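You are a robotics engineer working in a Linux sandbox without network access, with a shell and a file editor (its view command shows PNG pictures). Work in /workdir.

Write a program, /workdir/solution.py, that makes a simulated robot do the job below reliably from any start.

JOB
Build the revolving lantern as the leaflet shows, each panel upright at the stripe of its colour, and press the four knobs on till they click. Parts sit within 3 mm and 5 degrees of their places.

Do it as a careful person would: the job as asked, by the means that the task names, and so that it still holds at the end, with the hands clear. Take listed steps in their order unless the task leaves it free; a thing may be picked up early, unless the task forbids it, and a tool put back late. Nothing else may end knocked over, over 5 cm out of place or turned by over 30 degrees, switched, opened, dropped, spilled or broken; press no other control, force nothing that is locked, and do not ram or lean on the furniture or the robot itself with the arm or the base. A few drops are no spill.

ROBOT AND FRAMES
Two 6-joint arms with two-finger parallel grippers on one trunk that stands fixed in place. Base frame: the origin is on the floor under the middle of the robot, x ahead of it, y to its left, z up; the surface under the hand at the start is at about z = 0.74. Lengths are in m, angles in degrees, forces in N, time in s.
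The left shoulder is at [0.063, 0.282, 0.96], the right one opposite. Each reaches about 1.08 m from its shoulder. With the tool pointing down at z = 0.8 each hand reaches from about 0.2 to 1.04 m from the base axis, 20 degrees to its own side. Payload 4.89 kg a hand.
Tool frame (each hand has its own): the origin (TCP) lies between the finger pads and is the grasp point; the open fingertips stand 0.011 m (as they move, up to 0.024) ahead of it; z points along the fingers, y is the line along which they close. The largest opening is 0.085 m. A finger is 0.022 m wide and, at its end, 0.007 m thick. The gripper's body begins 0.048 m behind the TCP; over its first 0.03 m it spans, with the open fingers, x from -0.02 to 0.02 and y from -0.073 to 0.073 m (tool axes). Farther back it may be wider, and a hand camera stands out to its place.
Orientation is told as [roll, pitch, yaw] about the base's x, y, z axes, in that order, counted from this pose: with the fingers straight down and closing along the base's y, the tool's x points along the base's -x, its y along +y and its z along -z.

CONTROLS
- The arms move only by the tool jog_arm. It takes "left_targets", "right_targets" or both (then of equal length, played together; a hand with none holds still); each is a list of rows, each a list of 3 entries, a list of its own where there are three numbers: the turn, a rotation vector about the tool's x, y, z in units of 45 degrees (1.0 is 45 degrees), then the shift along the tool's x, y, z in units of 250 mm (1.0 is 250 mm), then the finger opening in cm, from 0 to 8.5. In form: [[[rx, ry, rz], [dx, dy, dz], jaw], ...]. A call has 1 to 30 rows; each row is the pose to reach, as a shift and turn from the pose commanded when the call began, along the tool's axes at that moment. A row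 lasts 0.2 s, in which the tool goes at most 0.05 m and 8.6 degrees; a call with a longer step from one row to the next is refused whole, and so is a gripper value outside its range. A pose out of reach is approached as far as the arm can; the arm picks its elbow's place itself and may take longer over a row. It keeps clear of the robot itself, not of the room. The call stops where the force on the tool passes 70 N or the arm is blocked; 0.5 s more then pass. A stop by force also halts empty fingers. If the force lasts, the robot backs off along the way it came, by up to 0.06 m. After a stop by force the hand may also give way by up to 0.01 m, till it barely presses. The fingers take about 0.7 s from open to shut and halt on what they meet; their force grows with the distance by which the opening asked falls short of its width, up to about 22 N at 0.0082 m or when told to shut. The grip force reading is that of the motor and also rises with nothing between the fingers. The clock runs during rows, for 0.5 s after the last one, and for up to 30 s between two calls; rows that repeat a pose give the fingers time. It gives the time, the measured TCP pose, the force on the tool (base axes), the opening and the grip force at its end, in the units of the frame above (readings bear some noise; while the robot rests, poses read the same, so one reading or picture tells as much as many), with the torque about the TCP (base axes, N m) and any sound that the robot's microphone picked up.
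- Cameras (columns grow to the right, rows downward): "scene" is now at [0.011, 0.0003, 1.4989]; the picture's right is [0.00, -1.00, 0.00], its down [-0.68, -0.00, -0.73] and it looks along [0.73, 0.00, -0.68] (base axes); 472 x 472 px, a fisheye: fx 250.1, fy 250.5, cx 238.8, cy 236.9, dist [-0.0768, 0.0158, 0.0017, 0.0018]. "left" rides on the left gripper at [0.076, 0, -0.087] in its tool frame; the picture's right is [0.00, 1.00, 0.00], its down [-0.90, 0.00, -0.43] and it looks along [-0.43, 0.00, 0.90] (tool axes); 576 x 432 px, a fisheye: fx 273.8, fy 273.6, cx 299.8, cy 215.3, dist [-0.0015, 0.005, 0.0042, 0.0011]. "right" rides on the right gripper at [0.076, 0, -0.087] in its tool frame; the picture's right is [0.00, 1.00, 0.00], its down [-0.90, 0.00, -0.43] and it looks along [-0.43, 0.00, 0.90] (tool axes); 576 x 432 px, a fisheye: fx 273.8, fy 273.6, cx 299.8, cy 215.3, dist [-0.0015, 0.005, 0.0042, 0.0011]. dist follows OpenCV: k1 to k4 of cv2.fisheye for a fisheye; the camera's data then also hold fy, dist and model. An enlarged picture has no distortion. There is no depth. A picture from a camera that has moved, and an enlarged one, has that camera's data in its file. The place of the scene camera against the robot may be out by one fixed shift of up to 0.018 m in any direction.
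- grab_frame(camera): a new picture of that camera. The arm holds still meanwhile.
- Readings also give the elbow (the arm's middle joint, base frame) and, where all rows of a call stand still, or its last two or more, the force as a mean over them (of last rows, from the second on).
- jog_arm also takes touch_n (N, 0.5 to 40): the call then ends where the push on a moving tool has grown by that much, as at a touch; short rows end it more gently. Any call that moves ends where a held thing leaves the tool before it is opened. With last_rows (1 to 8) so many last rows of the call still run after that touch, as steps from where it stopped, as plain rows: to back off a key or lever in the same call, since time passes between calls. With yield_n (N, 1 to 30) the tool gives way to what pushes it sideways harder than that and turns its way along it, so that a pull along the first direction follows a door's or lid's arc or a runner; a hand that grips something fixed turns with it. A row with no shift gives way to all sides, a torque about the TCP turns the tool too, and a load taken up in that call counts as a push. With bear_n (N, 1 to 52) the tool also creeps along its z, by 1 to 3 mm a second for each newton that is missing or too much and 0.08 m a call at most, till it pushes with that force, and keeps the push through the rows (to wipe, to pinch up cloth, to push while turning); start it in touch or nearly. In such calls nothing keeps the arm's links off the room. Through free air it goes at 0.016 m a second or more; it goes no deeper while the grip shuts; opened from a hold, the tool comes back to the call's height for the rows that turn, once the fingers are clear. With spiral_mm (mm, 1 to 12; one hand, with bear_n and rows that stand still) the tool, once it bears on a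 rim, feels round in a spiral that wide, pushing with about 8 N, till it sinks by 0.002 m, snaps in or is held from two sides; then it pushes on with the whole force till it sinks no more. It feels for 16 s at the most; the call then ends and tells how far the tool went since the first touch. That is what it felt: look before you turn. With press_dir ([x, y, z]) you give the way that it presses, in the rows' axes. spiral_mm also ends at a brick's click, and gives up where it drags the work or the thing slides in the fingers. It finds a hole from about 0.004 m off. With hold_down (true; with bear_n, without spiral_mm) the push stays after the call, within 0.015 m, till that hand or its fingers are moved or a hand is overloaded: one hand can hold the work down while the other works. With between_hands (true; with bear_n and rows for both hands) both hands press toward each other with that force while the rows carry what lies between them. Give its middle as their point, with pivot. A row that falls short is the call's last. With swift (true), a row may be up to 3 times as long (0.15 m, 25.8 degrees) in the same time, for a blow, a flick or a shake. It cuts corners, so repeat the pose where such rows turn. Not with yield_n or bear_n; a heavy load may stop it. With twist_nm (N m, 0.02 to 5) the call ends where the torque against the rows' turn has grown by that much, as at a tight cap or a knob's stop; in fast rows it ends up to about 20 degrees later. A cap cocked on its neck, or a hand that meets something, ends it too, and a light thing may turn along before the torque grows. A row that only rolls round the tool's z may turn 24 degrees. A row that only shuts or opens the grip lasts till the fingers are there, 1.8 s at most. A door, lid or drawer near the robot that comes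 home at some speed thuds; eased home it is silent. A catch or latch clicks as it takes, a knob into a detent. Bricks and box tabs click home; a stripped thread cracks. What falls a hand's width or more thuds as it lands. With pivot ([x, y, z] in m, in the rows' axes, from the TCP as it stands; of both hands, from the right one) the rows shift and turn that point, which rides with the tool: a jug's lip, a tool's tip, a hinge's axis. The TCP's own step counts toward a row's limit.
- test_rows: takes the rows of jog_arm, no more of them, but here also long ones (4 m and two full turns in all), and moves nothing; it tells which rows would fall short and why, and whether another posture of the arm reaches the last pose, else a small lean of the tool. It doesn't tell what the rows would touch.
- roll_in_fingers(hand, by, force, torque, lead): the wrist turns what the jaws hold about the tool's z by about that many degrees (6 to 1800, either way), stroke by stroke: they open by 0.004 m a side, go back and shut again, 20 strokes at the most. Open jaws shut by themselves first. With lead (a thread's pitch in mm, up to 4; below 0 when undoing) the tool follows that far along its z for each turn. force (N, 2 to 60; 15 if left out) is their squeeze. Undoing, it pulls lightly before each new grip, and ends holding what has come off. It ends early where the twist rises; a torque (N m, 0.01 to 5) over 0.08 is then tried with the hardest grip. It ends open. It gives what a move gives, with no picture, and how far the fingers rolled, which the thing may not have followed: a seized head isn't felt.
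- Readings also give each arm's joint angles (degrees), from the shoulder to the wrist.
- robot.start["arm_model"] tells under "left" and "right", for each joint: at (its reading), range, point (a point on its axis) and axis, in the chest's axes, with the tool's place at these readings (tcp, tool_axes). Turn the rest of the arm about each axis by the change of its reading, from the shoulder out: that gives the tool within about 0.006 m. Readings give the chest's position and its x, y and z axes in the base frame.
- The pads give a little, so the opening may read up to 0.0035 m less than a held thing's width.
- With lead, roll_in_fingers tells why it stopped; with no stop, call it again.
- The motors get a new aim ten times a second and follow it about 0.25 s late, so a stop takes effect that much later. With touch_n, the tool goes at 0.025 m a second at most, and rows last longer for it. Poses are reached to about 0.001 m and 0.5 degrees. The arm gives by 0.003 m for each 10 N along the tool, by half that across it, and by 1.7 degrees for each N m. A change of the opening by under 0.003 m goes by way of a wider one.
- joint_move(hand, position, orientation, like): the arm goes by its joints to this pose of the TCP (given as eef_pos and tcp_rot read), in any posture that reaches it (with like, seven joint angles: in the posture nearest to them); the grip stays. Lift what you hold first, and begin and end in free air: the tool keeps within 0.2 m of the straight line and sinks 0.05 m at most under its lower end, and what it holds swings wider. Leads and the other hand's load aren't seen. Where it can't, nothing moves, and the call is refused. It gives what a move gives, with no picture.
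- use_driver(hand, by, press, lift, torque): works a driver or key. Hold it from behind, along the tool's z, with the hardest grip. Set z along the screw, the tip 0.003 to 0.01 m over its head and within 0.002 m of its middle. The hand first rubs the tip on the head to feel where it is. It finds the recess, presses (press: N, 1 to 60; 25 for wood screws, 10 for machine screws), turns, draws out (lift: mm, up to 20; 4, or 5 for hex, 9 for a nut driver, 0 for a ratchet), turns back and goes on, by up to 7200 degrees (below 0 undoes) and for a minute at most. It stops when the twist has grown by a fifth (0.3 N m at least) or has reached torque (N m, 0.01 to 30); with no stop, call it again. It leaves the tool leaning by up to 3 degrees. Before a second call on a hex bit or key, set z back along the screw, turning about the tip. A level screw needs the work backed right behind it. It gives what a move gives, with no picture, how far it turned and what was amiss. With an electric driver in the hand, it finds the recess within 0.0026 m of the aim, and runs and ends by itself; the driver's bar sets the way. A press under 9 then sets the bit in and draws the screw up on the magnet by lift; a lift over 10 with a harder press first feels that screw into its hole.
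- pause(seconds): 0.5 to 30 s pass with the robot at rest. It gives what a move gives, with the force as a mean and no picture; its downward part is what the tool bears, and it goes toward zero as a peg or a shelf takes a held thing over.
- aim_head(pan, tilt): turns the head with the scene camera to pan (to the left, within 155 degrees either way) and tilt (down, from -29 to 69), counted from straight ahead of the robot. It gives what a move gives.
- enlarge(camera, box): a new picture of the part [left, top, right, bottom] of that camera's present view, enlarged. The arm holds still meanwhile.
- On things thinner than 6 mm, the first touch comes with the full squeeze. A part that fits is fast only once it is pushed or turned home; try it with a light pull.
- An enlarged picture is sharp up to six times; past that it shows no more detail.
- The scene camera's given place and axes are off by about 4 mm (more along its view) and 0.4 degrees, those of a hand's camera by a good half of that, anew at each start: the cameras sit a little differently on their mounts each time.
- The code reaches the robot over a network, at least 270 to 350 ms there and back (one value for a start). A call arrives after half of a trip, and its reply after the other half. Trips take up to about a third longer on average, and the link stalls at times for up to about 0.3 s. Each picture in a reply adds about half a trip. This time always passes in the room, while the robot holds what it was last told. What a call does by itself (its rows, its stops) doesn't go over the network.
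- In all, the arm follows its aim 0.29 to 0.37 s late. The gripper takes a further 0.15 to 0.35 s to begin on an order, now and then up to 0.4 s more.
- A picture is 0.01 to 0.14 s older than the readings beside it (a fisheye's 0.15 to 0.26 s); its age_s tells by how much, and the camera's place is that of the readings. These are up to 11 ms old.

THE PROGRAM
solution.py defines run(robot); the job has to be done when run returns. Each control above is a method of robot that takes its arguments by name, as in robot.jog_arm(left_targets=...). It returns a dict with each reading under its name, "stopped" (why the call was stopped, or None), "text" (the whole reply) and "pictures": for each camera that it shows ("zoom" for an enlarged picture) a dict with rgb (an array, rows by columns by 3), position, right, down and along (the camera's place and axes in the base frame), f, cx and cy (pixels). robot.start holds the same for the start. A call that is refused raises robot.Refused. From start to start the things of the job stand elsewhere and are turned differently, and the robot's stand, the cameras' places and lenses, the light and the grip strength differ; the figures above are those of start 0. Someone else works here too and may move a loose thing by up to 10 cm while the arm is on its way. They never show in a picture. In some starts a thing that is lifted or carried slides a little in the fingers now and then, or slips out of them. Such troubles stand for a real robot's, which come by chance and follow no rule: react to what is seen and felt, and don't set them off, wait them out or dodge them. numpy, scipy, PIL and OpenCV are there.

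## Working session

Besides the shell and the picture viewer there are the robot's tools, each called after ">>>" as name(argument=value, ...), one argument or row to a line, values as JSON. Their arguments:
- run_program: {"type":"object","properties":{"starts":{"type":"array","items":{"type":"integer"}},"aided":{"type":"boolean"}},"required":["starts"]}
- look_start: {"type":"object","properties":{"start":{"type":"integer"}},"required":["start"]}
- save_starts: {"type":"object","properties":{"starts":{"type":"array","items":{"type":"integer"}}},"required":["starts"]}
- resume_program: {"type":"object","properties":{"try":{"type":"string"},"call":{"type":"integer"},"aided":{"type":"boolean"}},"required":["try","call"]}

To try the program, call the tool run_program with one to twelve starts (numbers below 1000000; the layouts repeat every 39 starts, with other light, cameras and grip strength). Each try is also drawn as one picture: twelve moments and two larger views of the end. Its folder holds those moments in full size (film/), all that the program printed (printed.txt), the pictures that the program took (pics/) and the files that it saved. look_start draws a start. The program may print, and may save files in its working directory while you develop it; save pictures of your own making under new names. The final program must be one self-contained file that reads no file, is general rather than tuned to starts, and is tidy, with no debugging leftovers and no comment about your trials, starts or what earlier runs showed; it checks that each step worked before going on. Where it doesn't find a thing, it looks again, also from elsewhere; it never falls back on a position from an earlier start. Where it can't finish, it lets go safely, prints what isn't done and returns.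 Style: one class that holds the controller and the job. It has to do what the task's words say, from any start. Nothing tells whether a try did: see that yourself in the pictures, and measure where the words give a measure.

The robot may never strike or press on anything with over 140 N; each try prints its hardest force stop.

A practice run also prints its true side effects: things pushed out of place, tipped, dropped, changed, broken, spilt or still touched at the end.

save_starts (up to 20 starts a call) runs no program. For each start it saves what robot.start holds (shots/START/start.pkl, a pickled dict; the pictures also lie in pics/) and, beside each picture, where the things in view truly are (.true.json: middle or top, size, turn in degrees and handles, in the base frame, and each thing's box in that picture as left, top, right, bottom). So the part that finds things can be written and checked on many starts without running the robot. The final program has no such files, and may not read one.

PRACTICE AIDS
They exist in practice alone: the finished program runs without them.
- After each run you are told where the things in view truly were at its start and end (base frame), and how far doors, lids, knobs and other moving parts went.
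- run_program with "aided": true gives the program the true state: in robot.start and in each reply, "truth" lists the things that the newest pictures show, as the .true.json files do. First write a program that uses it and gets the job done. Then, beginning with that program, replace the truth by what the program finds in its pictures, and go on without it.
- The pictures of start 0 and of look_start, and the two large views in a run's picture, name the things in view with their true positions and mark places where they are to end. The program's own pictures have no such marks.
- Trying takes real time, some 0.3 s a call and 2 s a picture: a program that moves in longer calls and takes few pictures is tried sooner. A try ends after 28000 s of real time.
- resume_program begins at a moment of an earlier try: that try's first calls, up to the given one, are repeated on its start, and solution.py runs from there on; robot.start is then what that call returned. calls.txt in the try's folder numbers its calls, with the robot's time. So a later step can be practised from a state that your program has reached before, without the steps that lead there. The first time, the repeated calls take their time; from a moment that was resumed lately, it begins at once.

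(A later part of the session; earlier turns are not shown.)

>>> run_program(
  starts=[13,17,40,42,45,47,49,51,54,58],
)

```text
start 13: the program ran to its end; ended at 1520 s after 602 calls; force stops 0; side effects: none; picture: runs/034_start13/film.png
truly, at the start (base frame, m): stub candle middle [0.858, -0.312, 0.759], turned -39.0 degrees; picture drum middle [1.041, 0.418, 0.784], turned 70.0 degrees; grooved post middle [0.761, -0.174, 0.836], turned -99.0 degrees; grooved post middle [0.753, -0.226, 0.836], turned -99.0 degrees; grooved post middle [0.745, -0.277, 0.836], turned -99.0 degrees; grooved post middle [0.737, -0.328, 0.836], turned -99.0 degrees; red blossom panel middle [0.795, 0.259, 0.813], turned -77.0 degrees; yellow butterfly panel middle [0.713, 0.24, 0.813], turned -77.0 degrees; green lotus panel middle [0.836, 0.269, 0.813], turned -77.0 degrees; blue moon panel middle [0.754, 0.249, 0.813], turned -77.0 degrees; top frame middle [0.96, -0.194, 0.744], turned 90.0 degrees; corner knob middle [0.68, 0.405, 0.752], turned 96.0 degrees; corner knob middle [0.832, 0.441, 0.752], turned -88.0 degrees; corner knob middle [0.928, 0.378, 0.752], turned -117.0 degrees; corner knob middle [0.745, 0.475, 0.752], turned -13.0 degrees; panel block middle [0.778, 0.255, 0.753], turned -77.0 degrees
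truly, at the end (base frame, m): stub candle middle [0.871, 0.008, 0.769], turned -101.0 degrees; picture drum middle [0.871, 0.031, 0.846], turned 33.0 degrees; grooved post middle [0.934, 0.098, 0.835], turned -178.0 degrees; grooved post middle [0.937, -0.033, 0.835], turned 92.0 degrees; grooved post middle [0.804, 0.094, 0.835], turned -88.0 degrees; grooved post middle [0.807, -0.036, 0.835], turned 2.0 degrees; red blossom panel middle [0.805, 0.029, 0.835], turned -88.0 degrees; yellow butterfly panel middle [0.871, -0.035, 0.835], turned 1.0 degrees; green lotus panel middle [0.935, 0.034, 0.835], turned -88.0 degrees; blue moon panel middle [0.868, 0.095, 0.835], turned 2.0 degrees; top frame middle [0.871, 0.031, 0.906], turned -178.0 degrees; corner knob middle [0.804, 0.094, 0.923], turned 57.0 degrees; corner knob middle [0.807, -0.036, 0.923], turned -126.0 degrees; corner knob middle [0.934, 0.098, 0.923], turned -135.0 degrees; corner knob middle [0.937, -0.033, 0.923], turned -51.0 degrees
The lantern is built.

start 17: the program ran to its end; ended at 1729 s after 686 calls; force stops 0; side effects: none; picture: runs/034_start17/film.png
truly, at the start (base frame, m): stub candle middle [0.974, -0.377, 0.759], turned -170.0 degrees; picture drum middle [0.761, 0.531, 0.784], turned -92.0 degrees; grooved post middle [0.674, -0.174, 0.836], turned -98.0 degrees; grooved post middle [0.666, -0.226, 0.836], turned -98.0 degrees; grooved post middle [0.658, -0.277, 0.836], turned -98.0 degrees; grooved post middle [0.651, -0.329, 0.836], turned -98.0 degrees; red blossom panel middle [0.87, 0.253, 0.813], turned -79.0 degrees; yellow butterfly panel middle [0.787, 0.237, 0.813], turned -79.0 degrees; green lotus panel middle [0.911, 0.261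, 0.813], turned -79.0 degrees; blue moon panel middle [0.828, 0.245, 0.813], turned -79.0 degrees; top frame middle [0.914, -0.19, 0.744], turned 178.0 degrees; corner knob middle [0.709, 0.322, 0.752], turned -89.0 degrees; corner knob middle [0.645, 0.396, 0.752], turned -56.0 degrees; corner knob middle [0.865, 0.414, 0.752], turned -64.0 degrees; corner knob middle [0.646, 0.349, 0.752], turned -11.0 degrees; post block middle [0.662, -0.252, 0.755], turned -98.0 degrees
truly, at the end (base frame, m): stub candle middle [0.82, 0.007, 0.769], turned -89.0 degrees; picture drum middle [0.82, 0.03, 0.846], turned -129.0 degrees; grooved post middle [0.883, 0.098, 0.835], turned -178.0 degrees; grooved post middle [0.887, -0.033, 0.835], turned 92.0 degrees; grooved post middle [0.753, 0.094, 0.835], turned -88.0 degrees; grooved post middle [0.757, -0.037, 0.835], turned 2.0 degrees; red blossom panel middle [0.755, 0.028, 0.835], turned -88.0 degrees; yellow butterfly panel middle [0.822, -0.035, 0.835], turned 1.0 degrees; green lotus panel middle [0.885, 0.033, 0.835], turned -88.0 degrees; blue moon panel middle [0.818, 0.096, 0.835], turned 2.0 degrees; top frame middle [0.821, 0.03, 0.906], turned -178.0 degrees; corner knob middle [0.887, -0.033, 0.923], turned -107.0 degrees; corner knob middle [0.757, -0.037, 0.923], turned -115.0 degrees; corner knob middle [0.883, 0.098, 0.923], turned -83.0 degrees; corner knob middle [0.753, 0.094, 0.923], turned -30.0 degrees
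Setback: panel 0 slipped out of the fingers.
Setback: panel 0 does not sit in its place.
The lantern is built.

start 40: the program ran to its end; ended at 1482 s after 584 calls; force stops 0; side effects: none; picture: runs/034_start40/film.png
truly, at the start (base frame, m): stub candle middle [0.795, -0.474, 0.759], turned 83.0 degrees; picture drum middle [1.009, 0.168, 0.784], turned -21.0 degrees; grooved post middle [0.774, -0.168, 0.836], turned -111.0 degrees; grooved post middle [0.756, -0.216, 0.836], turned -111.0 degrees; grooved post middle [0.737, -0.265, 0.836], turned -111.0 degrees; grooved post middle [0.719, -0.313, 0.836], turned -111.0 degrees; red blossom panel middle [0.752, 0.199, 0.813], turned -75.0 degrees; yellow butterfly panel middle [0.67, 0.177, 0.813], turned -75.0 degrees; green lotus panel middle [0.792, 0.21, 0.813], turned -75.0 degrees; blue moon panel middle [0.711, 0.188, 0.813], turned -75.0 degrees; top frame middle [0.939, -0.325, 0.744], turned 38.0 degrees; corner knob middle [0.748, 0.408, 0.752], turned 154.0 degrees; corner knob middle [0.879, 0.288, 0.752], turned -159.0 degrees; corner knob middle [0.822, 0.358, 0.752], turned 112.0 degrees; panel block middle [0.735, 0.195, 0.753], turned -75.0 degrees
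truly, at the end (base frame, m): picture drum middle [0.821, -0.023, 0.846], turned -62.0 degrees; grooved post middle [0.89, 0.038, 0.835], turned 177.0 degrees; grooved post middle [0.883, -0.092, 0.835], turned 87.0 degrees; grooved post middle [0.76, 0.045, 0.835], turned -93.0 degrees; grooved post middle [0.753, -0.085, 0.835], turned -3.0 degrees; red blossom panel middle [0.756, -0.02, 0.835], turned -93.0 degrees; yellow butterfly panel middle [0.817, -0.089, 0.835], turned -4.0 degrees; green lotus panel middle [0.886, -0.026, 0.835], turned -93.0 degrees; blue moon panel middle [0.824, 0.041, 0.835], turned -2.0 degrees; top frame middle [0.823, -0.024, 0.906], turned -3.0 degrees; corner knob middle [0.76, 0.045, 0.923], turned 111.0 degrees; corner knob middle [0.883, -0.092, 0.923], turned 156.0 degrees; corner knob middle [0.753, -0.085, 0.923], turned 68.0 degrees
The lantern is built.

start 42: the program ran to its end; ended at 1532 s after 603 calls; force stops 0; side effects: none; picture: runs/034_start42/film.png
truly, at the start (base frame, m): stub candle middle [0.985, -0.454, 0.759], turned 70.0 degrees; picture drum middle [0.989, 0.514, 0.784], turned 86.0 degrees; grooved post middle [0.75, -0.075, 0.836], turned -70.0 degrees; grooved post middle [0.767, -0.124, 0.836], turned -70.0 degrees; grooved post middle [0.785, -0.173, 0.836], turned -70.0 degrees; grooved post middle [0.803, -0.222, 0.836], turned -70.0 degrees; red blossom panel middle [0.89, 0.312, 0.813], turned -84.0 degrees; yellow butterfly panel middle [0.807, 0.303, 0.813], turned -84.0 degrees; green lotus panel middle [0.932, 0.316, 0.813], turned -84.0 degrees; blue moon panel middle [0.848, 0.307, 0.813], turned -84.0 degrees; top frame middle [1.065, -0.23,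 0.744], turned -130.0 degrees; corner knob middle [0.755, 0.455, 0.752], turned 172.0 degrees; corner knob middle [0.794, 0.588, 0.752], turned 175.0 degrees; corner knob middle [0.73, 0.349, 0.752], turned -98.0 degrees; corner knob middle [0.854, 0.481, 0.752], turned -101.0 degrees; post block middle [0.776, -0.148, 0.755], turned -70.0 degrees
truly, at the end (base frame, m): stub candle middle [0.872, 0.047, 0.769], turned 168.0 degrees; picture drum middle [0.873, 0.07, 0.846], turned 66.0 degrees; grooved post middle [0.938, 0.136, 0.835], turned -180.0 degrees; grooved post middle [0.807, 0.135, 0.835], turned -90.0 degrees; grooved post middle [0.808, 0.005, 0.835], turned 0.0 degrees; grooved post middle [0.938, 0.005, 0.835], turned 90.0 degrees; red blossom panel middle [0.807, 0.07, 0.835], turned -90.0 degrees; yellow butterfly panel middle [0.873, 0.005, 0.835], turned -1.0 degrees; green lotus panel middle [0.937, 0.07, 0.835], turned -90.0 degrees; blue moon panel middle [0.873, 0.135, 0.835], turned 1.0 degrees; top frame middle [0.874, 0.071, 0.906], turned -180.0 degrees; corner knob middle [0.807, 0.135, 0.923], turned 137.0 degrees; corner knob middle [0.938, 0.136, 0.923], turned -118.0 degrees; corner knob middle [0.808, 0.005, 0.923], turned -141.0 degrees
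The lantern is built.

start 45: the program ran to its end; ended at 1655 s after 642 calls; force stops 0; side effects: none; picture: runs/034_start45/film.png
truly, at the start (base frame, m): stub candle middle [0.645, -0.241, 0.759], turned -138.0 degrees; picture drum middle [0.716, 0.3, 0.784], turned 120.0 degrees; grooved post middle [0.749, -0.196, 0.836], turned -84.0 degrees; grooved post middle [0.755, -0.248, 0.836], turned -84.0 degrees; grooved post middle [0.76, -0.3, 0.836], turned -84.0 degrees; grooved post middle [0.765, -0.352, 0.836], turned -84.0 degrees; red blossom panel middle [0.928, 0.243, 0.813], turned -89.0 degrees; yellow butterfly panel middle [0.844, 0.241, 0.813], turned -89.0 degrees; green lotus panel middle [0.97, 0.244, 0.813], turned -89.0 degrees; blue moon panel middle [0.886, 0.242, 0.813], turned -89.0 degrees; top frame middle [0.934, -0.216, 0.744], turned -54.0 degrees; corner knob middle [0.671, 0.396, 0.752], turned -120.0 degrees; corner knob middle [0.718, 0.525, 0.752], turned -152.0 degrees; corner knob middle [0.807, 0.428, 0.752], turned -45.0 degrees; corner knob middle [0.921, 0.525, 0.752], turned -102.0 degrees; post block middle [0.757, -0.274, 0.755], turned -84.0 degrees
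truly, at the end (base frame, m): stub candle middle [0.822, 0.006, 0.769], turned 163.0 degrees; picture drum middle [0.822, 0.029, 0.846], turned 100.0 degrees; grooved post middle [0.886, 0.095, 0.835], turned -179.0 degrees; grooved post middle [0.756, 0.093, 0.835], turned -89.0 degrees; grooved post middle [0.758, -0.036, 0.835], turned 1.0 degrees; grooved post middle [0.888, -0.035, 0.835], turned 91.0 degrees; red blossom panel middle [0.756, 0.028, 0.835], turned -89.0 degrees; yellow butterfly panel middle [0.823, -0.036, 0.835], turned 0.0 degrees; green lotus panel middle [0.886, 0.03, 0.835], turned -89.0 degrees; blue moon panel middle [0.82, 0.095, 0.835], turned 1.0 degrees; top frame middle [0.822, 0.029, 0.906], turned 1.0 degrees; corner knob middle [0.756, 0.093, 0.923], turned -158.0 degrees; corner knob middle [0.888, -0.035, 0.923], turned 170.0 degrees; corner knob middle [0.758, -0.036, 0.923], turned -86.0 degrees; corner knob middle [0.886, 0.095, 0.923], turned -142.0 degrees
Setback: drum is not where it was.
The lantern is built.

start 47: the program ran to its end; ended at 1625 s after 624 calls; force stops 0; side effects: none; picture: runs/034_start47/film.png
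truly, at the start (base frame, m): stub candle middle [0.837, -0.24, 0.759], turned 146.0 degrees; picture drum middle [0.991, 0.328, 0.784], turned 39.0 degrees; grooved post middle [0.767, -0.119, 0.836], turned -90.0 degrees; grooved post middle [0.767, -0.171, 0.836], turned -90.0 degrees; grooved post middle [0.767, -0.223, 0.836], turned -90.0 degrees; grooved post middle [0.766, -0.275, 0.836], turned -90.0 degrees; red blossom panel middle [0.844, 0.266, 0.813], turned -90.0 degrees; yellow butterfly panel middle [0.76, 0.267, 0.813], turned -90.0 degrees; green lotus panel middle [0.886, 0.266, 0.813], turned -90.0 degrees; blue moon panel middle [0.802, 0.266, 0.813], turned -90.0 degrees; top frame middle [1.007, -0.198, 0.744], turned -50.0 degrees; corner knob middle [0.702, 0.313, 0.752], turned -121.0 degrees; corner knob middle [0.671, 0.355, 0.752], turned 32.0 degrees; corner knob middle [0.736, 0.399, 0.752], turned -73.0 degrees; corner knob middle [0.782, 0.49, 0.752], turned 30.0 degrees; panel block middle [0.827, 0.266, 0.753], turned -90.0 degrees
truly, at the end (base frame, m): stub candle middle [0.821, 0.058, 0.769], turned 67.0 degrees; picture drum middle [0.82, 0.081, 0.846], turned 22.0 degrees; grooved post middle [0.883, 0.149, 0.835], turned -178.0 degrees; grooved post middle [0.753, 0.143, 0.835], turned -88.0 degrees; grooved post middle [0.758, 0.014, 0.835], turned 2.0 degrees; grooved post middle [0.888, 0.018, 0.835], turned 92.0 degrees; red blossom panel middle [0.755, 0.078, 0.835], turned -88.0 degrees; yellow butterfly panel middle [0.822, 0.016, 0.835], turned 1.0 degrees; green lotus panel middle [0.884, 0.082, 0.835], turned -88.0 degrees; blue moon panel middle [0.817, 0.145, 0.835], turned 3.0 degrees; top frame middle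 [0.821, 0.081, 0.906], turned 2.0 degrees; corner knob middle [0.888, 0.018, 0.923], turned 173.0 degrees; corner knob middle [0.758, 0.014, 0.923], turned 14.0 degrees; corner knob middle [0.753, 0.143, 0.923], turned -90.0 degrees; corner knob middle [0.883, 0.149, 0.923], turned -7.0 degrees
Setback: the fingers missed knob 3.
The lantern is built.

start 49: the program ran to its end; ended at 1661 s after 628 calls; force stops 0; side effects: none; picture: runs/034_start49/film.png
truly, at the start (base frame, m): stub candle middle [0.706, -0.185, 0.759], turned 163.0 degrees; picture drum middle [0.912, 0.369, 0.784], turned 22.0 degrees; grooved post middle [0.773, -0.245, 0.836], turned -91.0 degrees; grooved post middle [0.772, -0.297, 0.836], turned -91.0 degrees; grooved post middle [0.771, -0.349, 0.836], turned -91.0 degrees; grooved post middle [0.77, -0.401, 0.836], turned -91.0 degrees; red blossom panel middle [0.881, 0.175, 0.813], turned -101.0 degrees; yellow butterfly panel middle [0.798, 0.191, 0.813], turned -101.0 degrees; green lotus panel middle [0.922, 0.167, 0.813], turned -101.0 degrees; blue moon panel middle [0.84, 0.183, 0.813], turned -101.0 degrees; top frame middle [0.935, -0.286, 0.744], turned 43.0 degrees; corner knob middle [0.705, 0.29, 0.752], turned 37.0 degrees; corner knob middle [0.653, 0.453, 0.752], turned 121.0 degrees; corner knob middle [0.655, 0.203, 0.752], turned -132.0 degrees; corner knob middle [0.734, 0.379, 0.752], turned 113.0 degrees; panel block middle [0.864, 0.178, 0.753], turned -101.0 degrees
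truly, at the end (base frame, m): stub candle middle [0.82, -0.047, 0.769], turned 100.0 degrees; picture drum middle [0.822, -0.024, 0.846], turned -1.0 degrees; grooved post middle [0.891, 0.037, 0.835], turned 177.0 degrees; grooved post middle [0.761, 0.044, 0.835], turned -93.0 degrees; grooved post middle [0.754, -0.085, 0.835], turned -3.0 degrees; grooved post middle [0.884, -0.093, 0.835], turned 87.0 degrees; red blossom panel middle [0.757, -0.021, 0.835], turned 87.0 degrees; yellow butterfly panel middle [0.818, -0.089, 0.835], turned 176.0 degrees; green lotus panel middle [0.887, -0.027, 0.835], turned -93.0 degrees; blue moon panel middle [0.826, 0.04, 0.835], turned 178.0 degrees; top frame middle [0.824, -0.023, 0.906], turned 87.0 degrees; corner knob middle [0.884, -0.093, 0.923], turned -7.0 degrees; corner knob middle [0.891, 0.037, 0.923], turned 79.0 degrees; corner knob middle [0.754, -0.085, 0.923], turned -155.0 degrees; corner knob middle [0.761, 0.044, 0.923], turned 89.0 degrees
Setback: something is in the way of frame.
The lantern is built.

start 51: the program ran to its end; ended at 1563 s after 605 calls; force stops 0; side effects: none; picture: runs/034_start51/film.png
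truly, at the start (base frame, m): stub candle middle [0.824, -0.338, 0.759], turned -102.0 degrees; picture drum middle [0.952, 0.475, 0.784], turned 133.0 degrees; grooved post middle [0.697, -0.125, 0.836], turned -69.0 degrees; grooved post middle [0.715, -0.174, 0.836], turned -69.0 degrees; grooved post middle [0.734, -0.222, 0.836], turned -69.0 degrees; grooved post middle [0.752, -0.271, 0.836], turned -69.0 degrees; red blossom panel middle [0.784, 0.27, 0.813], turned -94.0 degrees; yellow butterfly panel middle [0.701, 0.276, 0.813], turned -94.0 degrees; green lotus panel middle [0.826, 0.267, 0.813], turned -94.0 degrees; blue moon panel middle [0.742, 0.273, 0.813], turned -94.0 degrees; top frame middle [0.899, -0.132, 0.744], turned -95.0 degrees; corner knob middle [0.629, 0.446, 0.752], turned -144.0 degrees; corner knob middle [0.671, 0.494, 0.752], turned -156.0 degrees; corner knob middle [0.926, 0.327, 0.752], turned -72.0 degrees; corner knob middle [0.775, 0.475, 0.752], turned -12.0 degrees; panel block middle [0.767, 0.271, 0.753], turned -94.0 degrees
truly, at the end (base frame, m): stub candle middle [0.822, 0.058, 0.769], turned -157.0 degrees; picture drum middle [0.821, 0.081, 0.846], turned 92.0 degrees; grooved post middle [0.883, 0.149, 0.835], turned -177.0 degrees; grooved post middle [0.753, 0.143, 0.835], turned -87.0 degrees; grooved post middle [0.759, 0.013, 0.835], turned 2.0 degrees; grooved post middle [0.889, 0.019, 0.835], turned 93.0 degrees; red blossom panel middle [0.756, 0.078, 0.835], turned 93.0 degrees; yellow butterfly panel middle [0.824, 0.016, 0.835], turned -178.0 degrees; green lotus panel middle [0.885, 0.084, 0.835], turned 93.0 degrees; blue moon panel middle [0.818, 0.147, 0.835], turned -177.0 degrees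; top frame middle [0.822, 0.08, 0.906], turned -88.0 degrees; corner knob middle [0.759, 0.013, 0.923], turned 179.0 degrees; corner knob middle [0.889, 0.019, 0.923], turned 167.0 degrees; corner knob middle [0.883, 0.149, 0.923], turned -88.0 degrees; corner knob middle [0.753, 0.143, 0.923], turned -49.0 degrees
The lantern is built.

start 54: the program ran to its end; ended at 1715 s after 655 calls; force stops 0; side effects: none; picture: runs/034_start54/film.png
truly, at the start (base frame, m): stub candle middle [0.646, -0.422, 0.759], turned -152.0 degrees; picture drum middle [1.062, 0.334, 0.784], turned 30.0 degrees; grooved post middle [0.758, -0.227, 0.836], turned -87.0 degrees; grooved post middle [0.761, -0.279, 0.836], turned -87.0 degrees; grooved post middle [0.763, -0.331, 0.836], turned -87.0 degrees; grooved post middle [0.766, -0.383, 0.836], turned -87.0 degrees; red blossom panel middle [0.931, 0.118, 0.813], turned -94.0 degrees; yellow butterfly panel middle [0.847, 0.124, 0.813], turned -94.0 degrees; green lotus panel middle [0.973, 0.116, 0.813], turned -94.0 degrees; blue moon panel middle [0.889, 0.121, 0.813], turned -94.0 degrees; top frame middle [0.935, -0.271, 0.744], turned 171.0 degrees; corner knob middle [0.759, 0.074, 0.752], turned -150.0 degrees; corner knob middle [0.745, 0.413, 0.752], turned -26.0 degrees; corner knob middle [0.657, 0.194, 0.752], turned 154.0 degrees; corner knob middle [0.734, 0.301, 0.752], turned 38.0 degrees; post block middle [0.762, -0.305, 0.755], turned -87.0 degrees
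truly, at the end (base frame, m): stub candle middle [0.82, -0.098, 0.769], turned 162.0 degrees; picture drum middle [0.822, -0.075, 0.846], turned -15.0 degrees; grooved post middle [0.891, -0.015, 0.835], turned 176.0 degrees; grooved post middle [0.762, -0.006, 0.835], turned -94.0 degrees; grooved post middle [0.752, -0.135, 0.835], turned -4.0 degrees; grooved post middle [0.882, -0.145, 0.835], turned 86.0 degrees; red blossom panel middle [0.756, -0.07, 0.835], turned 86.0 degrees; yellow butterfly panel middle [0.817, -0.14, 0.835], turned 175.0 degrees; green lotus panel middle [0.886, -0.079, 0.835], turned -94.0 degrees; blue moon panel middle [0.827, -0.01, 0.835], turned -3.0 degrees; top frame middle [0.823, -0.075, 0.906], turned 176.0 degrees; corner knob middle [0.882, -0.145, 0.923], turned 168.0 degrees; corner knob middle [0.762, -0.006, 0.923], turned -71.0 degrees; corner knob middle [0.752, -0.135, 0.923], turned 112.0 degrees; corner knob middle [0.891, -0.015, 0.923], turned 14.0 degrees
The lantern is built.

start 58: the program ran to its end; ended at 1687 s after 670 calls; force stops 0; side effects: none; picture: runs/034_start58/film.png
truly, at the start (base frame, m): stub candle middle [0.73, -0.442, 0.759], turned -145.0 degrees; picture drum middle [1.045, 0.359, 0.784], turned -92.0 degrees; grooved post middle [0.667, -0.18, 0.836], turned -88.0 degrees; grooved post middle [0.669, -0.232, 0.836], turned -88.0 degrees; grooved post middle [0.67, -0.284, 0.836], turned -88.0 degrees; grooved post middle [0.672, -0.336, 0.836], turned -88.0 degrees; red blossom panel middle [0.923, 0.17, 0.813], turned -98.0 degrees; yellow butterfly panel middle [0.84, 0.181, 0.813], turned -98.0 degrees; green lotus panel middle [0.965, 0.164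, 0.813], turned -98.0 degrees; blue moon panel middle [0.881, 0.176, 0.813], turned -98.0 degrees; top frame middle [0.91, -0.338, 0.744], turned 64.0 degrees; corner knob middle [0.755, 0.375, 0.752], turned 68.0 degrees; corner knob middle [0.755, 0.44, 0.752], turned 22.0 degrees; corner knob middle [0.774, 0.2, 0.752], turned -132.0 degrees; corner knob middle [0.905, 0.413, 0.752], turned -111.0 degrees; post block middle [0.669, -0.258, 0.755], turned -88.0 degrees
truly, at the end (base frame, m): stub candle middle [0.823, -0.04, 0.769], turned -179.0 degrees; picture drum middle [0.822, -0.018, 0.846], turned -130.0 degrees; grooved post middle [0.883, 0.052, 0.835], turned -176.0 degrees; grooved post middle [0.753, 0.043, 0.835], turned -86.0 degrees; grooved post middle [0.761, -0.086, 0.835], turned 3.0 degrees; grooved post middle [0.891, -0.079, 0.835], turned 94.0 degrees; red blossom panel middle [0.756, -0.022, 0.835], turned 94.0 degrees; yellow butterfly panel middle [0.825, -0.083, 0.835], turned 3.0 degrees; green lotus panel middle [0.886, -0.014, 0.835], turned -86.0 degrees; blue moon panel middle [0.817, 0.047, 0.835], turned -176.0 degrees; top frame middle [0.823, -0.018, 0.906], turned 94.0 degrees; corner knob middle [0.761, -0.086, 0.923], turned 32.0 degrees; corner knob middle [0.883, 0.051, 0.923], turned -14.0 degrees; corner knob middle [0.891, -0.079, 0.923], turned -167.0 degrees; corner knob middle [0.753, 0.043, 0.923], turned -126.0 degrees
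The lantern is built.
```

```bash
cd /workdir; python sm.py 034_start17 034_start47 034_start49 | cut -c1-420
```

```text
#### 034_start17
 SV[]
rack@68:
floor@68: l-30 c2.71
candle@85: r10 c2.65 T3 V(-0.4,-0.4,0.4)
drum@120: l0 c1.67 T3 V(-0.1,1.0,0.0)
green-blue p@154: l0 c2.06 [post 3 m0.83 -0,-0,3,0,-0,-0] T3 V(0.3,0.1,0.4)
yellow-green@186: r10 c1.86 T2.5 T3 T4.5 T6.0 V(0.4,-0.1,0.1)
blue-red pos@221: r0 c1.67 T3 V(0.0,-0.4,0.2)
red-yellow p@252: r0 c1.56 T3 V(0.1,-0.1,0.1)
blue panel@282: l0 c3.09 T3 V(0.0,-0.1,0.0)
green panel@317: l-10 c3.92 T3 V(-0.1,-0.9,0.0)
yellow panel@351: l-10 c1.87 !!panel 0 slipped out of the fingers. SV[]
yellow panel@385: l-10 c1.87 [panel 0 m0.93 -12,-0,-1,-0,12,-0] [panel 0 m0.86 -2,0,-1,0,7,-0] T3 T4.5 [panel 0 m1.00 0,-0,-4,-1,0,-0] VX(1.1,2.6,0.0) !!panel 0 does not sit in its place. SV[]
yellow panel@442: VX(1.1,2.6,0.0) r-10 c1.79 T3 V(0.2,0.1,0.0)
red panel@478: l10 c1.96 T3 V(0.6,-1.0,0.0)
frame@513: r0 c1.61 T3 V(0.6,0.2,0.5)
yellow-green@545: l-10 c2.49 [floor m0.00 -0,0,0,0,0,-0] [floor m0.00 0,0,0,0,0,-0] T3 <snap> [floor m0.00 0,0,0,0,0,0] V(0.2,-0.8,1.3)
green-blue k@576: l0 c2.33 T3 <snap> V(-0.1,0.1,0.7)
red-yellow k@606: l0 c2.23 T3 <snap> V(-0.0,0.1,1.8)
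blue-red kno@636: l0 c2.27 T3 <snap> V(0.1,0.3,1.0)
floor@666: r-18 c0.31 !!The lantern is built.
#### 034_start47
 SV[]
rack@68:
floor@68: l-30 c2.71
candle@85: r-18 c3.07 T3 V(0.5,-0.4,0.1)
drum@119: l-10 c1.91 T3 T4.5 T6.0 V(-0.4,0.7,0.0)
green-blue p@156: l10 c2.34 V(-0.1,-0.3,0.6)
yellow-green@187: r-10 c1.89 T2.5 T3 V(0.2,0.1,0.3)
blue-red pos@220: r0 c1.81 T3 V(-0.2,-0.1,0.2)
red-yellow p@250: r0 c1.56 T2.5 T3 T4.5 V(0.1,-0.3,0.1)
blue panel@281: l0 c3.07 T3 V(-0.5,-0.2,0.0)
green panel@316: l0 c3.27 T3 V(1.2,-0.4,0.0)
yellow panel@350: l-10 c1.92 T3 V(0.1,-0.6,0.0)
red panel@384: l10 c2.01 T3 V(-0.6,0.3,0.0)
frame@417: r-10 c1.96 T3 V(-0.1,0.6,0.7)
yellow-green@449: l-10 c2.58 !!the fingers missed knob 3. SV[]
yellow-green@484: l-10 c2.58 [floor m0.00 0,-0,0,0,0,0] [floor m0.00 0,0,0,0,0,0] T3 <snap> [floor m0.00 0,0,0,0,0,-0] V(0.2,0.2,0.4)
green-blue k@515: l0 c2.34 T3 <snap> V(0.1,0.4,0.7)
red-yellow k@545: l0 c2.33 T3 <snap> V(-0.3,0.1,2.0)
blue-red kno@575: l0 c2.32 T3 <snap> V(-0.1,0.2,0.7)
floor@605: l-18 c0.31 !!The lantern is built.
#### 034_start49
 SV[]
rack@68: l0 c1.68
floor@85: r-30 c2.71
candle@103: r10 c2.44 T3 V(-0.2,-0.5,0.3)
drum@132: l0 c1.67 T3 T4.5 V(-0.1,0.5,0.0)
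green-blue p@167: r-10 c1.77 T3 V(-0.5,0.4,0.3)
yellow-green@198: r0 c1.65 T2.5 T3 V(0.3,0.3,0.2)
blue-red pos@229: r0 c1.64 T3 V(0.3,-0.2,0.3)
red-yellow p@259: r0 c1.56 T3 V(0.0,-0.2,0.2)
blue panel@289: l0 c3.18 [panel 1 m0.95 -3,0,1,-0,0,-0] T3 V(-0.3,-0.9,0.0)
green panel@323: l-10 c4.67 T3 V(-0.0,0.1,0.0)
yellow panel@356: l-10 c1.95 T3 [panel 0 m1.00 0,0,-4,0,0,-0] V(-0.2,-0.0,0.0)
red panel@390: l10 c1.98 T3 V(-0.3,0.5,0.0)
frame@424: r0 c1.64 T5 !!something is in the way of frame. SV[]
frame@455: r0 c1.64 T3 V(0.4,0.8,0.5)
yellow-green@487: l-10 c2.71 [floor m0.00 0,0,0,0,0,-0] [floor m0.00 0,-0,0,0,0,0] T3 <snap> [floor m0.00 0,-0,0,0,0,0] V(-0.6,0.5,0.2)
green-blue k@518: l-10 c2.5 T3 <snap> V(0.5,-0.2,0.2)
red-yellow k@548: l0 c2.32 T3 <snap> V(0.3,-0.2,0.8)
blue-red kno@578: l0 c2.3 T3 <snap> V(-0.3,0.2,0.5)
floor@608: l-18 c0.31 [floor m0.98 -1,-4,-0,0,0,-0]
rack@625: !!The lantern is built.
```

View /workdir/runs/034_start17/film.png

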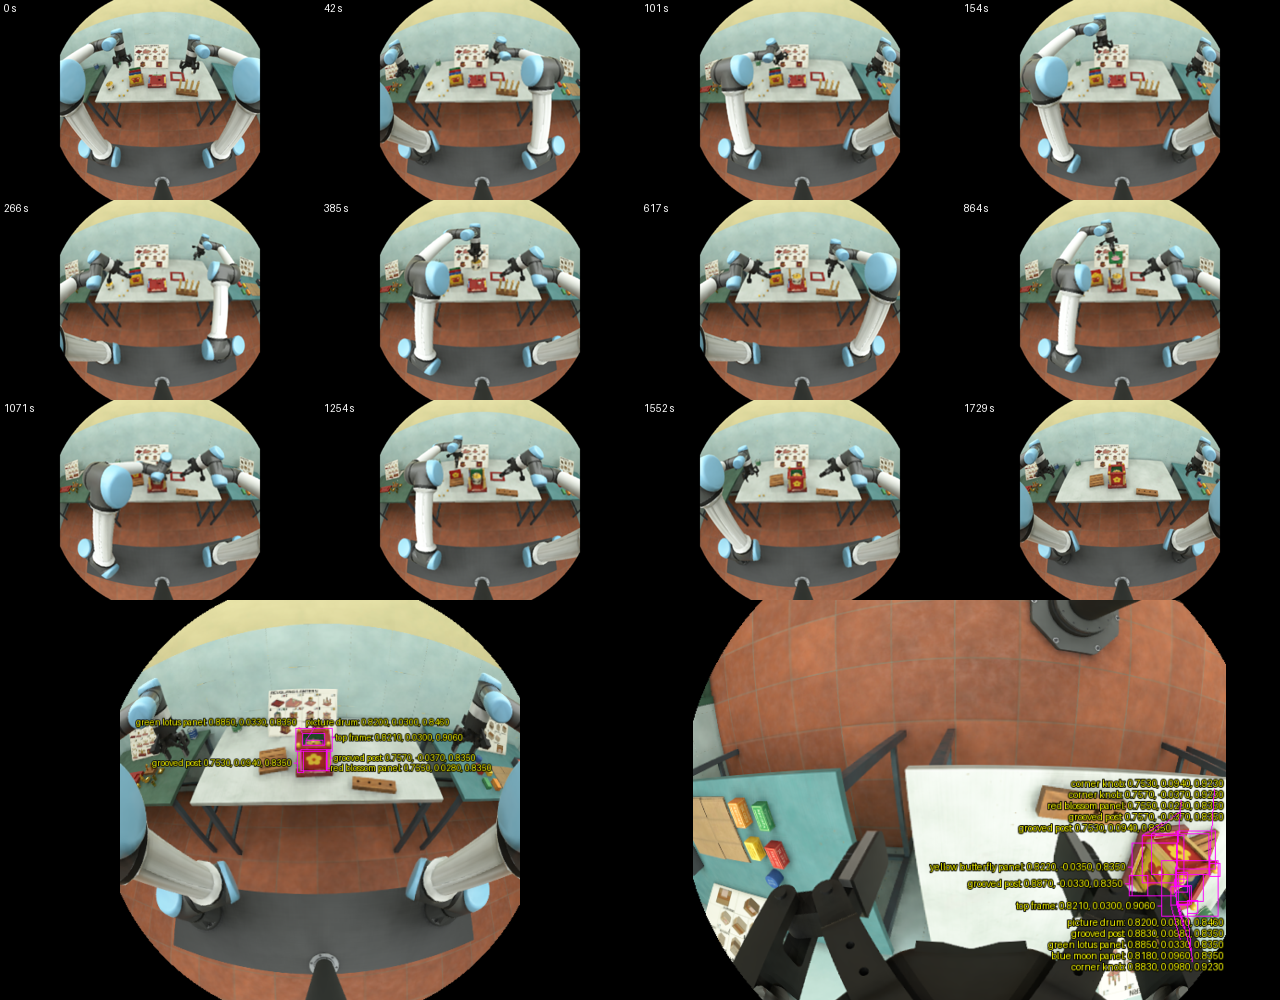

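```bash
cd /workdir; awk '/== MOUNT yellow-green knob/{c++} c==1' runs/034_start47/log.txt | head -40 | cut -c1-230; echo; awk '/== MOUNT frame/{c++} c>=1' runs/034_start49/log.txt | grep -v "^  fit\|route" | head -45 | cut -c1-230
```

```text
== MOUNT yellow-green knob call 449 t1170.6
 plan ['knob 0', 'knob 1', 'knob 2', 'knob 3'] ('knob 3', 'left', array([  0., -10.,   0.]), array([-0.0028,  0.    ,  0.0287]), -60, np.float64(2.58)) 10.9s
  route right 1 legs 0.2s
   j450 t1188.8 r n13  p[0.5411, -0.116, 1.0733] r[-0.2, -34.8, 42.1] F[0.5, -0.5, 0.8] T[-0.01, 0.0, 0.01] g0.0851  
  route left 2 legs 0.2s
   j451 t1192.6 l n13  p[0.6865, 0.3133, 0.9703] r[0.2, -9.9, -0.4] F[-0.4, 0.1, -0.3] T[0.01, 0.01, -0.01] g0.0852  
   j452 t1195.3 l n8  p[0.6859, 0.3123, 0.8427] r[0.2, -9.9, -0.4] F[0.0, -0.7, -0.1] T[0.02, -0.04, -0.02] g0.0852  
  fit knob 3 @454 m1.00 d[0.87, 0.39, 0.0, 0.0, 0.0, 0.0] at[0.7034 0.3125 0.7412] 0.3s
   j455 t1199.6 l n1  p[0.6859, 0.3123, 0.8427] r[0.2, -9.9, -0.4] F[0.0, 0.0, 0.2] T[0.02, 0.03, -0.03] g0.0391  
   j456 t1201.2 l n3  p[0.6897, 0.3128, 0.8283] r[0.2, -9.9, -0.4] F[0.4, 0.3, 0.2] T[-0.03, -0.02, -0.04] g0.0391  
   j457 t1205.2 l n15 {'touch_n': 5} p[0.6998, 0.3128, 0.7726] r[0.2, -9.9, -0.4] F[0.0, -0.1, 0.2] T[-0.01, -0.01, 0.02] g0.0391  
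   j458 t1206.9 l n3 {'touch_n': 3} p[0.6997, 0.313, 0.7684] r[0.2, -9.9, -0.4] F[-0.7, 0.0, 0.3] T[-0.03, 0.01, 0.03] g0.0391  
   j459 t1208.7 l n1  p[0.6997, 0.313, 0.7684] r[0.2, -9.9, -0.4] F[0.2, -0.1, -0.7] T[0.04, -0.02, -0.01] g0.0  
   j460 t1210.5 l n1  p[0.6997, 0.313, 0.7683] r[0.2, -9.9, -0.4] F[0.3, -0.1, -0.1] T[-0.02, 0.0, -0.01] g0.039  
   j461 t1213.3 l n9 {'touch_n': 8} p[0.6947, 0.314, 0.803] r[0.2, -9.9, -0.4] F[0.1, -0.1, 0.0] T[0.04, -0.01, -0.01] g0.039  
   j462 t1215.1 l n4  p[0.6869, 0.3133, 0.843] r[0.2, -9.9, -0.4] F[-0.4, -0.1, 0.2] T[-0.03, 0.01, -0.03] g0.039  
PRINT Setback: the fingers missed knob 3.
  route right 1 legs 0.2s
   j463 t1219.9 r n18  p[0.5022, -0.5006, 1.1234] r[0.0, 0.2, 0.3] F[0.1, 0.9, 0.9] T[0.0, 0.05, -0.01] g0.0851  
  route left 2 legs 0.2s
   j464 t1222.8 l n8  p[0.6867, 0.3134, 0.9833] r[0.1, -9.9, -0.4] F[0.4, -0.3, -0.1] T[0.02, -0.01, 0.01] g0.039  
   j465 t1227.0 l n16  p[0.7018, 0.6008, 1.1409] r[0.1, -8.0, -0.3] F[0.1, 0.4, -0.4] T[-0.02, 0.02, 0.02] g0.039  
   j466 t1229.0 l n1  p[0.7018, 0.6007, 1.1409] r[0.1, -8.0, -0.3] F[0.3, 0.4, -0.2] T[-0.01, 0.01, 0.01] g0.0851  
  route left 1 legs 0.1s
   j469 t1235.6 l n16  p[0.8011, 0.2801, 1.1399] r[0.1, -8.0, -0.3] F[0.5, 0.5, -0.8] T[0.03, 0.02, 0.0] g0.0851  
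  route left 1 legs 0.2s
   j472 t1241.5 l n13  p[0.6404, 0.0619, 1.1414] r[0.1, -8.0, -0.3] F[-1.2, -0.1, -0.8] T[0.04, -0.03, 0.01] g0.0851  
  route left 1 legs 0.2s
   j475 t1249.2 l n21  p[0.5014, 0.5003, 1.1217] r[-0.1, 0.1, 0.0] F[0.0, -0.6, -0.8] T[0.03, -0.01, 0.03] g0.0851  
  route right 1 legs 0.2s
   j476 t1252.5 r n11  p[0.7031, -0.599, 1.1418] r[0.1, -7.7, 0.3] F[0.5, -0.2, 0.3] T[0.0, -0.02, 0.02] g0.0851  
  route right 1 legs 0.2s
   j479 t1259.3 r n16  p[0.8018, -0.2796, 1.1421] r[0.1, -7.7, 0.3] F[0.3, -0.1, -0.3] T[-0.01, 0.0, 0.01] g0.0851  
  route right 1 legs 0.1s
   j482 t1265.3 r n13  p[0.6407, -0.0602, 1.1414] r[0.0, -7.8, 0.3] F[0.1, -0.3, 0.8] T[-0.01, 0.0, -0.01] g0.0851  
  fit floor @468 m0.95 d[0.57, -0.74, 0.0, 0.0, 0.0, 0.12] at[0.7557 0.0782 0.7412] 2.3s
  fit post block @468 m0.95 d[-0.27, -1.01, 0.0, 0.0, 0.0, -0.05] at[ 0.7658 -0.1984  0.7412] 1.3s
  fit rack @468 m0.98 d[-0.86, -0.06, 0.0, 0.0, 0.0, 0.11] at[0.8266 0.2648 0.7412] 1.2s
  fit knob 0 @468 m1.00 d[0.0, -0.1, 0.0, 0.0, 0.0, 0.0] at[0.7359 0.3983 0.7412] 1.2s
  fit knob 1 @468 m1.00 d[0.08, -0.0, 0.0, 0.0, 0.0, 0.0] at[0.7825 0.4891 0.7412] 1.1s

== MOUNT frame call 424 t1134.8
 plan ['frame'] ('frame', 'right', array([-90.,   0.,   0.]), array([-0.065 ,  0.    ,  0.0257]), 90, np.float64(1.64)) 0.7s
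   j425 t1143.7 l n18  p[0.5323, 0.1738, 1.0687] r[0.1, -35.1, -42.2] F[-1.1, -0.5, 0.1] T[-0.02, 0.02, 0.03] g0.0846  
   j426 t1149.8 r n24  p[0.8869, -0.3315, 0.9672] r[-0.1, 0.3, -47.1] F[0.1, -0.2, 0.0] T[-0.01, -0.03, 0.05] g0.0847  
   j427 t1152.3 r n8  p[0.8877, -0.3304, 0.8376] r[-0.1, 0.3, -47.0] F[-0.2, 0.8, -0.8] T[0.0, 0.02, 0.0] g0.0847  
   j430 t1156.2 r n1  p[0.8877, -0.3305, 0.8377] r[-0.1, 0.3, -47.0] F[-0.5, -0.2, 0.3] T[0.03, -0.04, -0.01] g0.048  
   j431 t1157.7 r n3  p[0.8879, -0.3296, 0.823] r[-0.1, 0.3, -47.0] F[-0.7, -0.3, 0.1] T[0.01, 0.0, 0.01] g0.048  
   j432 t1161.8 r n15 {'touch_n': 5} p[0.8877, -0.3311, 0.7701] r[0.0, 0.3, -47.0] F[0.1, 0.4, 0.4] T[0.0, -0.01, -0.01] g0.048  STOP stopped in row 15 (right hand): the force on the tool changed by as much as was asked; the comma
   j433 t1163.8 r n5  p[0.8886, -0.332, 0.8449] r[-0.1, 0.3, -47.0] F[0.1, -0.1, 0.3] T[0.01, 0.01, -0.01] g0.048  
PRINT Setback: something is in the way of frame.
   j434 t1166.6 r n8  p[0.8883, -0.33, 0.9771] r[0.0, 0.3, -47.0] F[0.2, 0.3, 0.7] T[-0.02, 0.0, -0.01] g0.048  
   j435 t1171.6 r n20  p[0.4983, -0.4983, 1.1174] r[0.0, -0.2, -0.4] F[1.3, 0.9, -0.1] T[-0.01, 0.01, 0.04] g0.048  
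   j436 t1177.0 l n21  p[0.7004, 0.6001, 1.1396] r[-0.1, -8.3, -0.1] F[0.3, -0.5, -0.2] T[0.02, 0.0, 0.0] g0.0846  
   j439 t1183.6 l n16  p[0.7994, 0.2803, 1.1393] r[0.0, -8.2, -0.1] F[-0.9, 0.0, -0.9] T[0.0, 0.0, -0.02] g0.0846  
   j442 t1189.5 l n13  p[0.6391, 0.0598, 1.1379] r[0.0, -8.2, -0.1] F[-0.3, 0.2, 0.0] T[0.0, -0.01, -0.01] g0.0846  
   j445 t1197.1 l n21  p[0.5013, 0.5007, 1.1189] r[-0.1, 0.0, -0.2] F[-0.9, -0.5, -1.1] T[0.01, 0.02, -0.01] g0.0846  
   j446 t1200.4 r n11  p[0.6983, -0.5995, 1.1377] r[-0.2, -8.1, -0.3] F[1.1, -0.1, 0.8] T[0.0, -0.02, 0.01] g0.048  
   j447 t1202.2 r n1  p[0.6982, -0.5993, 1.1379] r[-0.2, -8.1, -0.3] F[0.9, 0.0, -0.3] T[0.01, -0.01, 0.0] g0.0847  
   j450 t1208.7 r n16  p[0.7984, -0.2789, 1.1385] r[-0.2, -8.1, -0.3] F[0.4, -0.4, 0.3] T[0.02, 0.02, 0.01] g0.0847  
   j453 t1214.8 r n13  p[0.6402, -0.0589, 1.1385] r[-0.2, -8.1, -0.3] F[-0.2, -0.4, 0.4] T[-0.03, -0.01, 0.03] g0.0847  
 SURVEY missing []
== MOUNT frame call 455 t1216.1
 plan ['frame'] ('frame', 'right', array([-90.,   0.,   0.]), array([-0.065 ,  0.    ,  0.0257]), 90, np.float64(1.64)) 0.9s
   j456 t1238.6 l n16  p[0.5298, 0.1738, 1.0681] r[-0.2, -34.9, -41.8] F[0.4, -0.1, -0.2] T[0.01, 0.0, -0.03] g0.0846  
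   j457 t1244.1 r n21  p[0.918, -0.3967, 0.9667] r[0.3, -0.1, -50.0] F[-0.2, 0.1, 0.5] T[0.01, 0.04, -0.01] g0.0847  
   j458 t1246.6 r n8  p[0.9165, -0.3961, 0.8389] r[0.3, -0.1, -50.0] F[-0.2, 0.8, -0.2] T[0.02, -0.02, 0.01] g0.0847  
   j461 t1250.8 r n1  p[0.9165, -0.3961, 0.839] r[0.3, -0.1, -50.0] F[0.0, 0.4, 0.1] T[0.0, 0.0, 0.02] g0.0483  
   j462 t1252.4 r n3  p[0.9173, -0.3962, 0.8237] r[0.3, -0.1, -50.0] F[0.2, 0.8, 0.3] T[0.02, 0.0, 0.0] g0.0483  
   j463 t1256.3 r n15 {'touch_n': 5} p[0.9186, -0.3961, 0.7679] r[0.3, -0.1, -50.0] F[0.0, 0.2, -0.6] T[0.03, 0.02, -0.01] g0.0483  
   j464 t1258.1 r n4 {'touch_n': 3} p[0.9185, -0.3961, 0.7648] r[0.3, -0.1, -50.0] F[-0.5, 1.0, -0.7] T[-0.03, 0.03, 0.0] g0.0483  
   j465 t1259.8 r n1  p[0.9178, -0.3963, 0.7644] r[0.0, 0.2, -50.0] F[0.6, 0.4, 0.6] T[0.0, -0.02, -0.01] g0.0277  
   j466 t1264.4 r n18 {'touch_n': 15} p[0.9177, -0.396, 0.8357] r[-0.1, 0.2, -50.0] F[0.5, -0.1, -1.3] T[-0.07, 0.02, -0.01] g0.0277  
   j467 t1267.5 r n9  p[0.9166, -0.396, 0.9859] r[-0.1, 0.2, -50.0] F[-0.2, -0.8, -0.9] T[-0.02, 0.03, -0.03] g0.0277  
   j468 t1271.9 r n17  p[0.7163, -0.0865, 0.9828] r[0.1, -0.1, -2.8] F[1.0, 0.8, -0.1] T[-0.04, -0.03, 0.03] g0.0277  
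   j469 t1273.7 r n4  p[0.7449, -0.0855, 0.9673] r[0.1, -0.1, -2.8] F[-0.6, 0.8, -1.8] T[-0.05, 0.0, 0.01] g0.0277  
  inhand [-0.31, -0.47, -0.05, 0.12, -0.06, -0.01]
   j473 t1283.2 r n3  p[0.7441, -0.0847, 0.9521] r[0.1, -0.1, -2.8] F[0.0, 0.2, -1.6] T[-0.06, 0.0, -0.02] g0.0277  
  inhand [0.61, 0.05, 0.06, -0.0, 0.01, -0.01]
   j477 t1292.5 r n3  p[0.7442, -0.0848, 0.9484] r[0.1, -0.1, -2.8] F[-1.6, 0.5, -0.7] T[-0.08, 0.01, 0.01] g0.0277  
   j478 t1295.1 r n8 {'touch_n': 2.5} p[0.7441, -0.0849, 0.9394] r[0.1, -0.1, -2.8] F[0.3, 0.0, -1.2] T[-0.05, 0.02, -0.02] g0.0277  
   j479 t1296.8 r n4 {'touch_n': 3} p[0.7444, -0.085, 0.9293] r[0.1, -0.1, -2.8] F[-0.9, 0.0, -1.5] T[-0.04, -0.02, -0.01] g0.0277  
   j480 t1299.0 r n9 {'touch_n': 3} p[0.7443, -0.0852, 0.9259] r[0.1, 0.1, -2.8] F[0.4, -0.4, 0.0] T[-0.03, 0.05, 0.01] g0.0277  STOP stopped in row 7 (right hand): the force on the tool changed by as much as was asked; the comman
   j481 t1300.6 r n1  p[0.7444, -0.0852, 0.926] r[0.1, 0.0, -2.8] F[-0.2, -0.8, -0.2] T[0.02, 0.04, -0.02] g0.0357  
   j482 t1303.3 r n9 {'touch_n': 8} p[0.7436, -0.0857, 0.9601] r[0.1, 0.0, -2.8] F[-0.3, 0.7, -0.4] T[0.01, 0.0, 0.0] g0.0357  
   j483 t1305.1 r n4  p[0.7447, -0.0857, 1.0014] r[0.1, 0.0, -2.8] F[0.4, -0.4, -0.6] T[0.05, 0.01, -0.04] g0.0357  
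```

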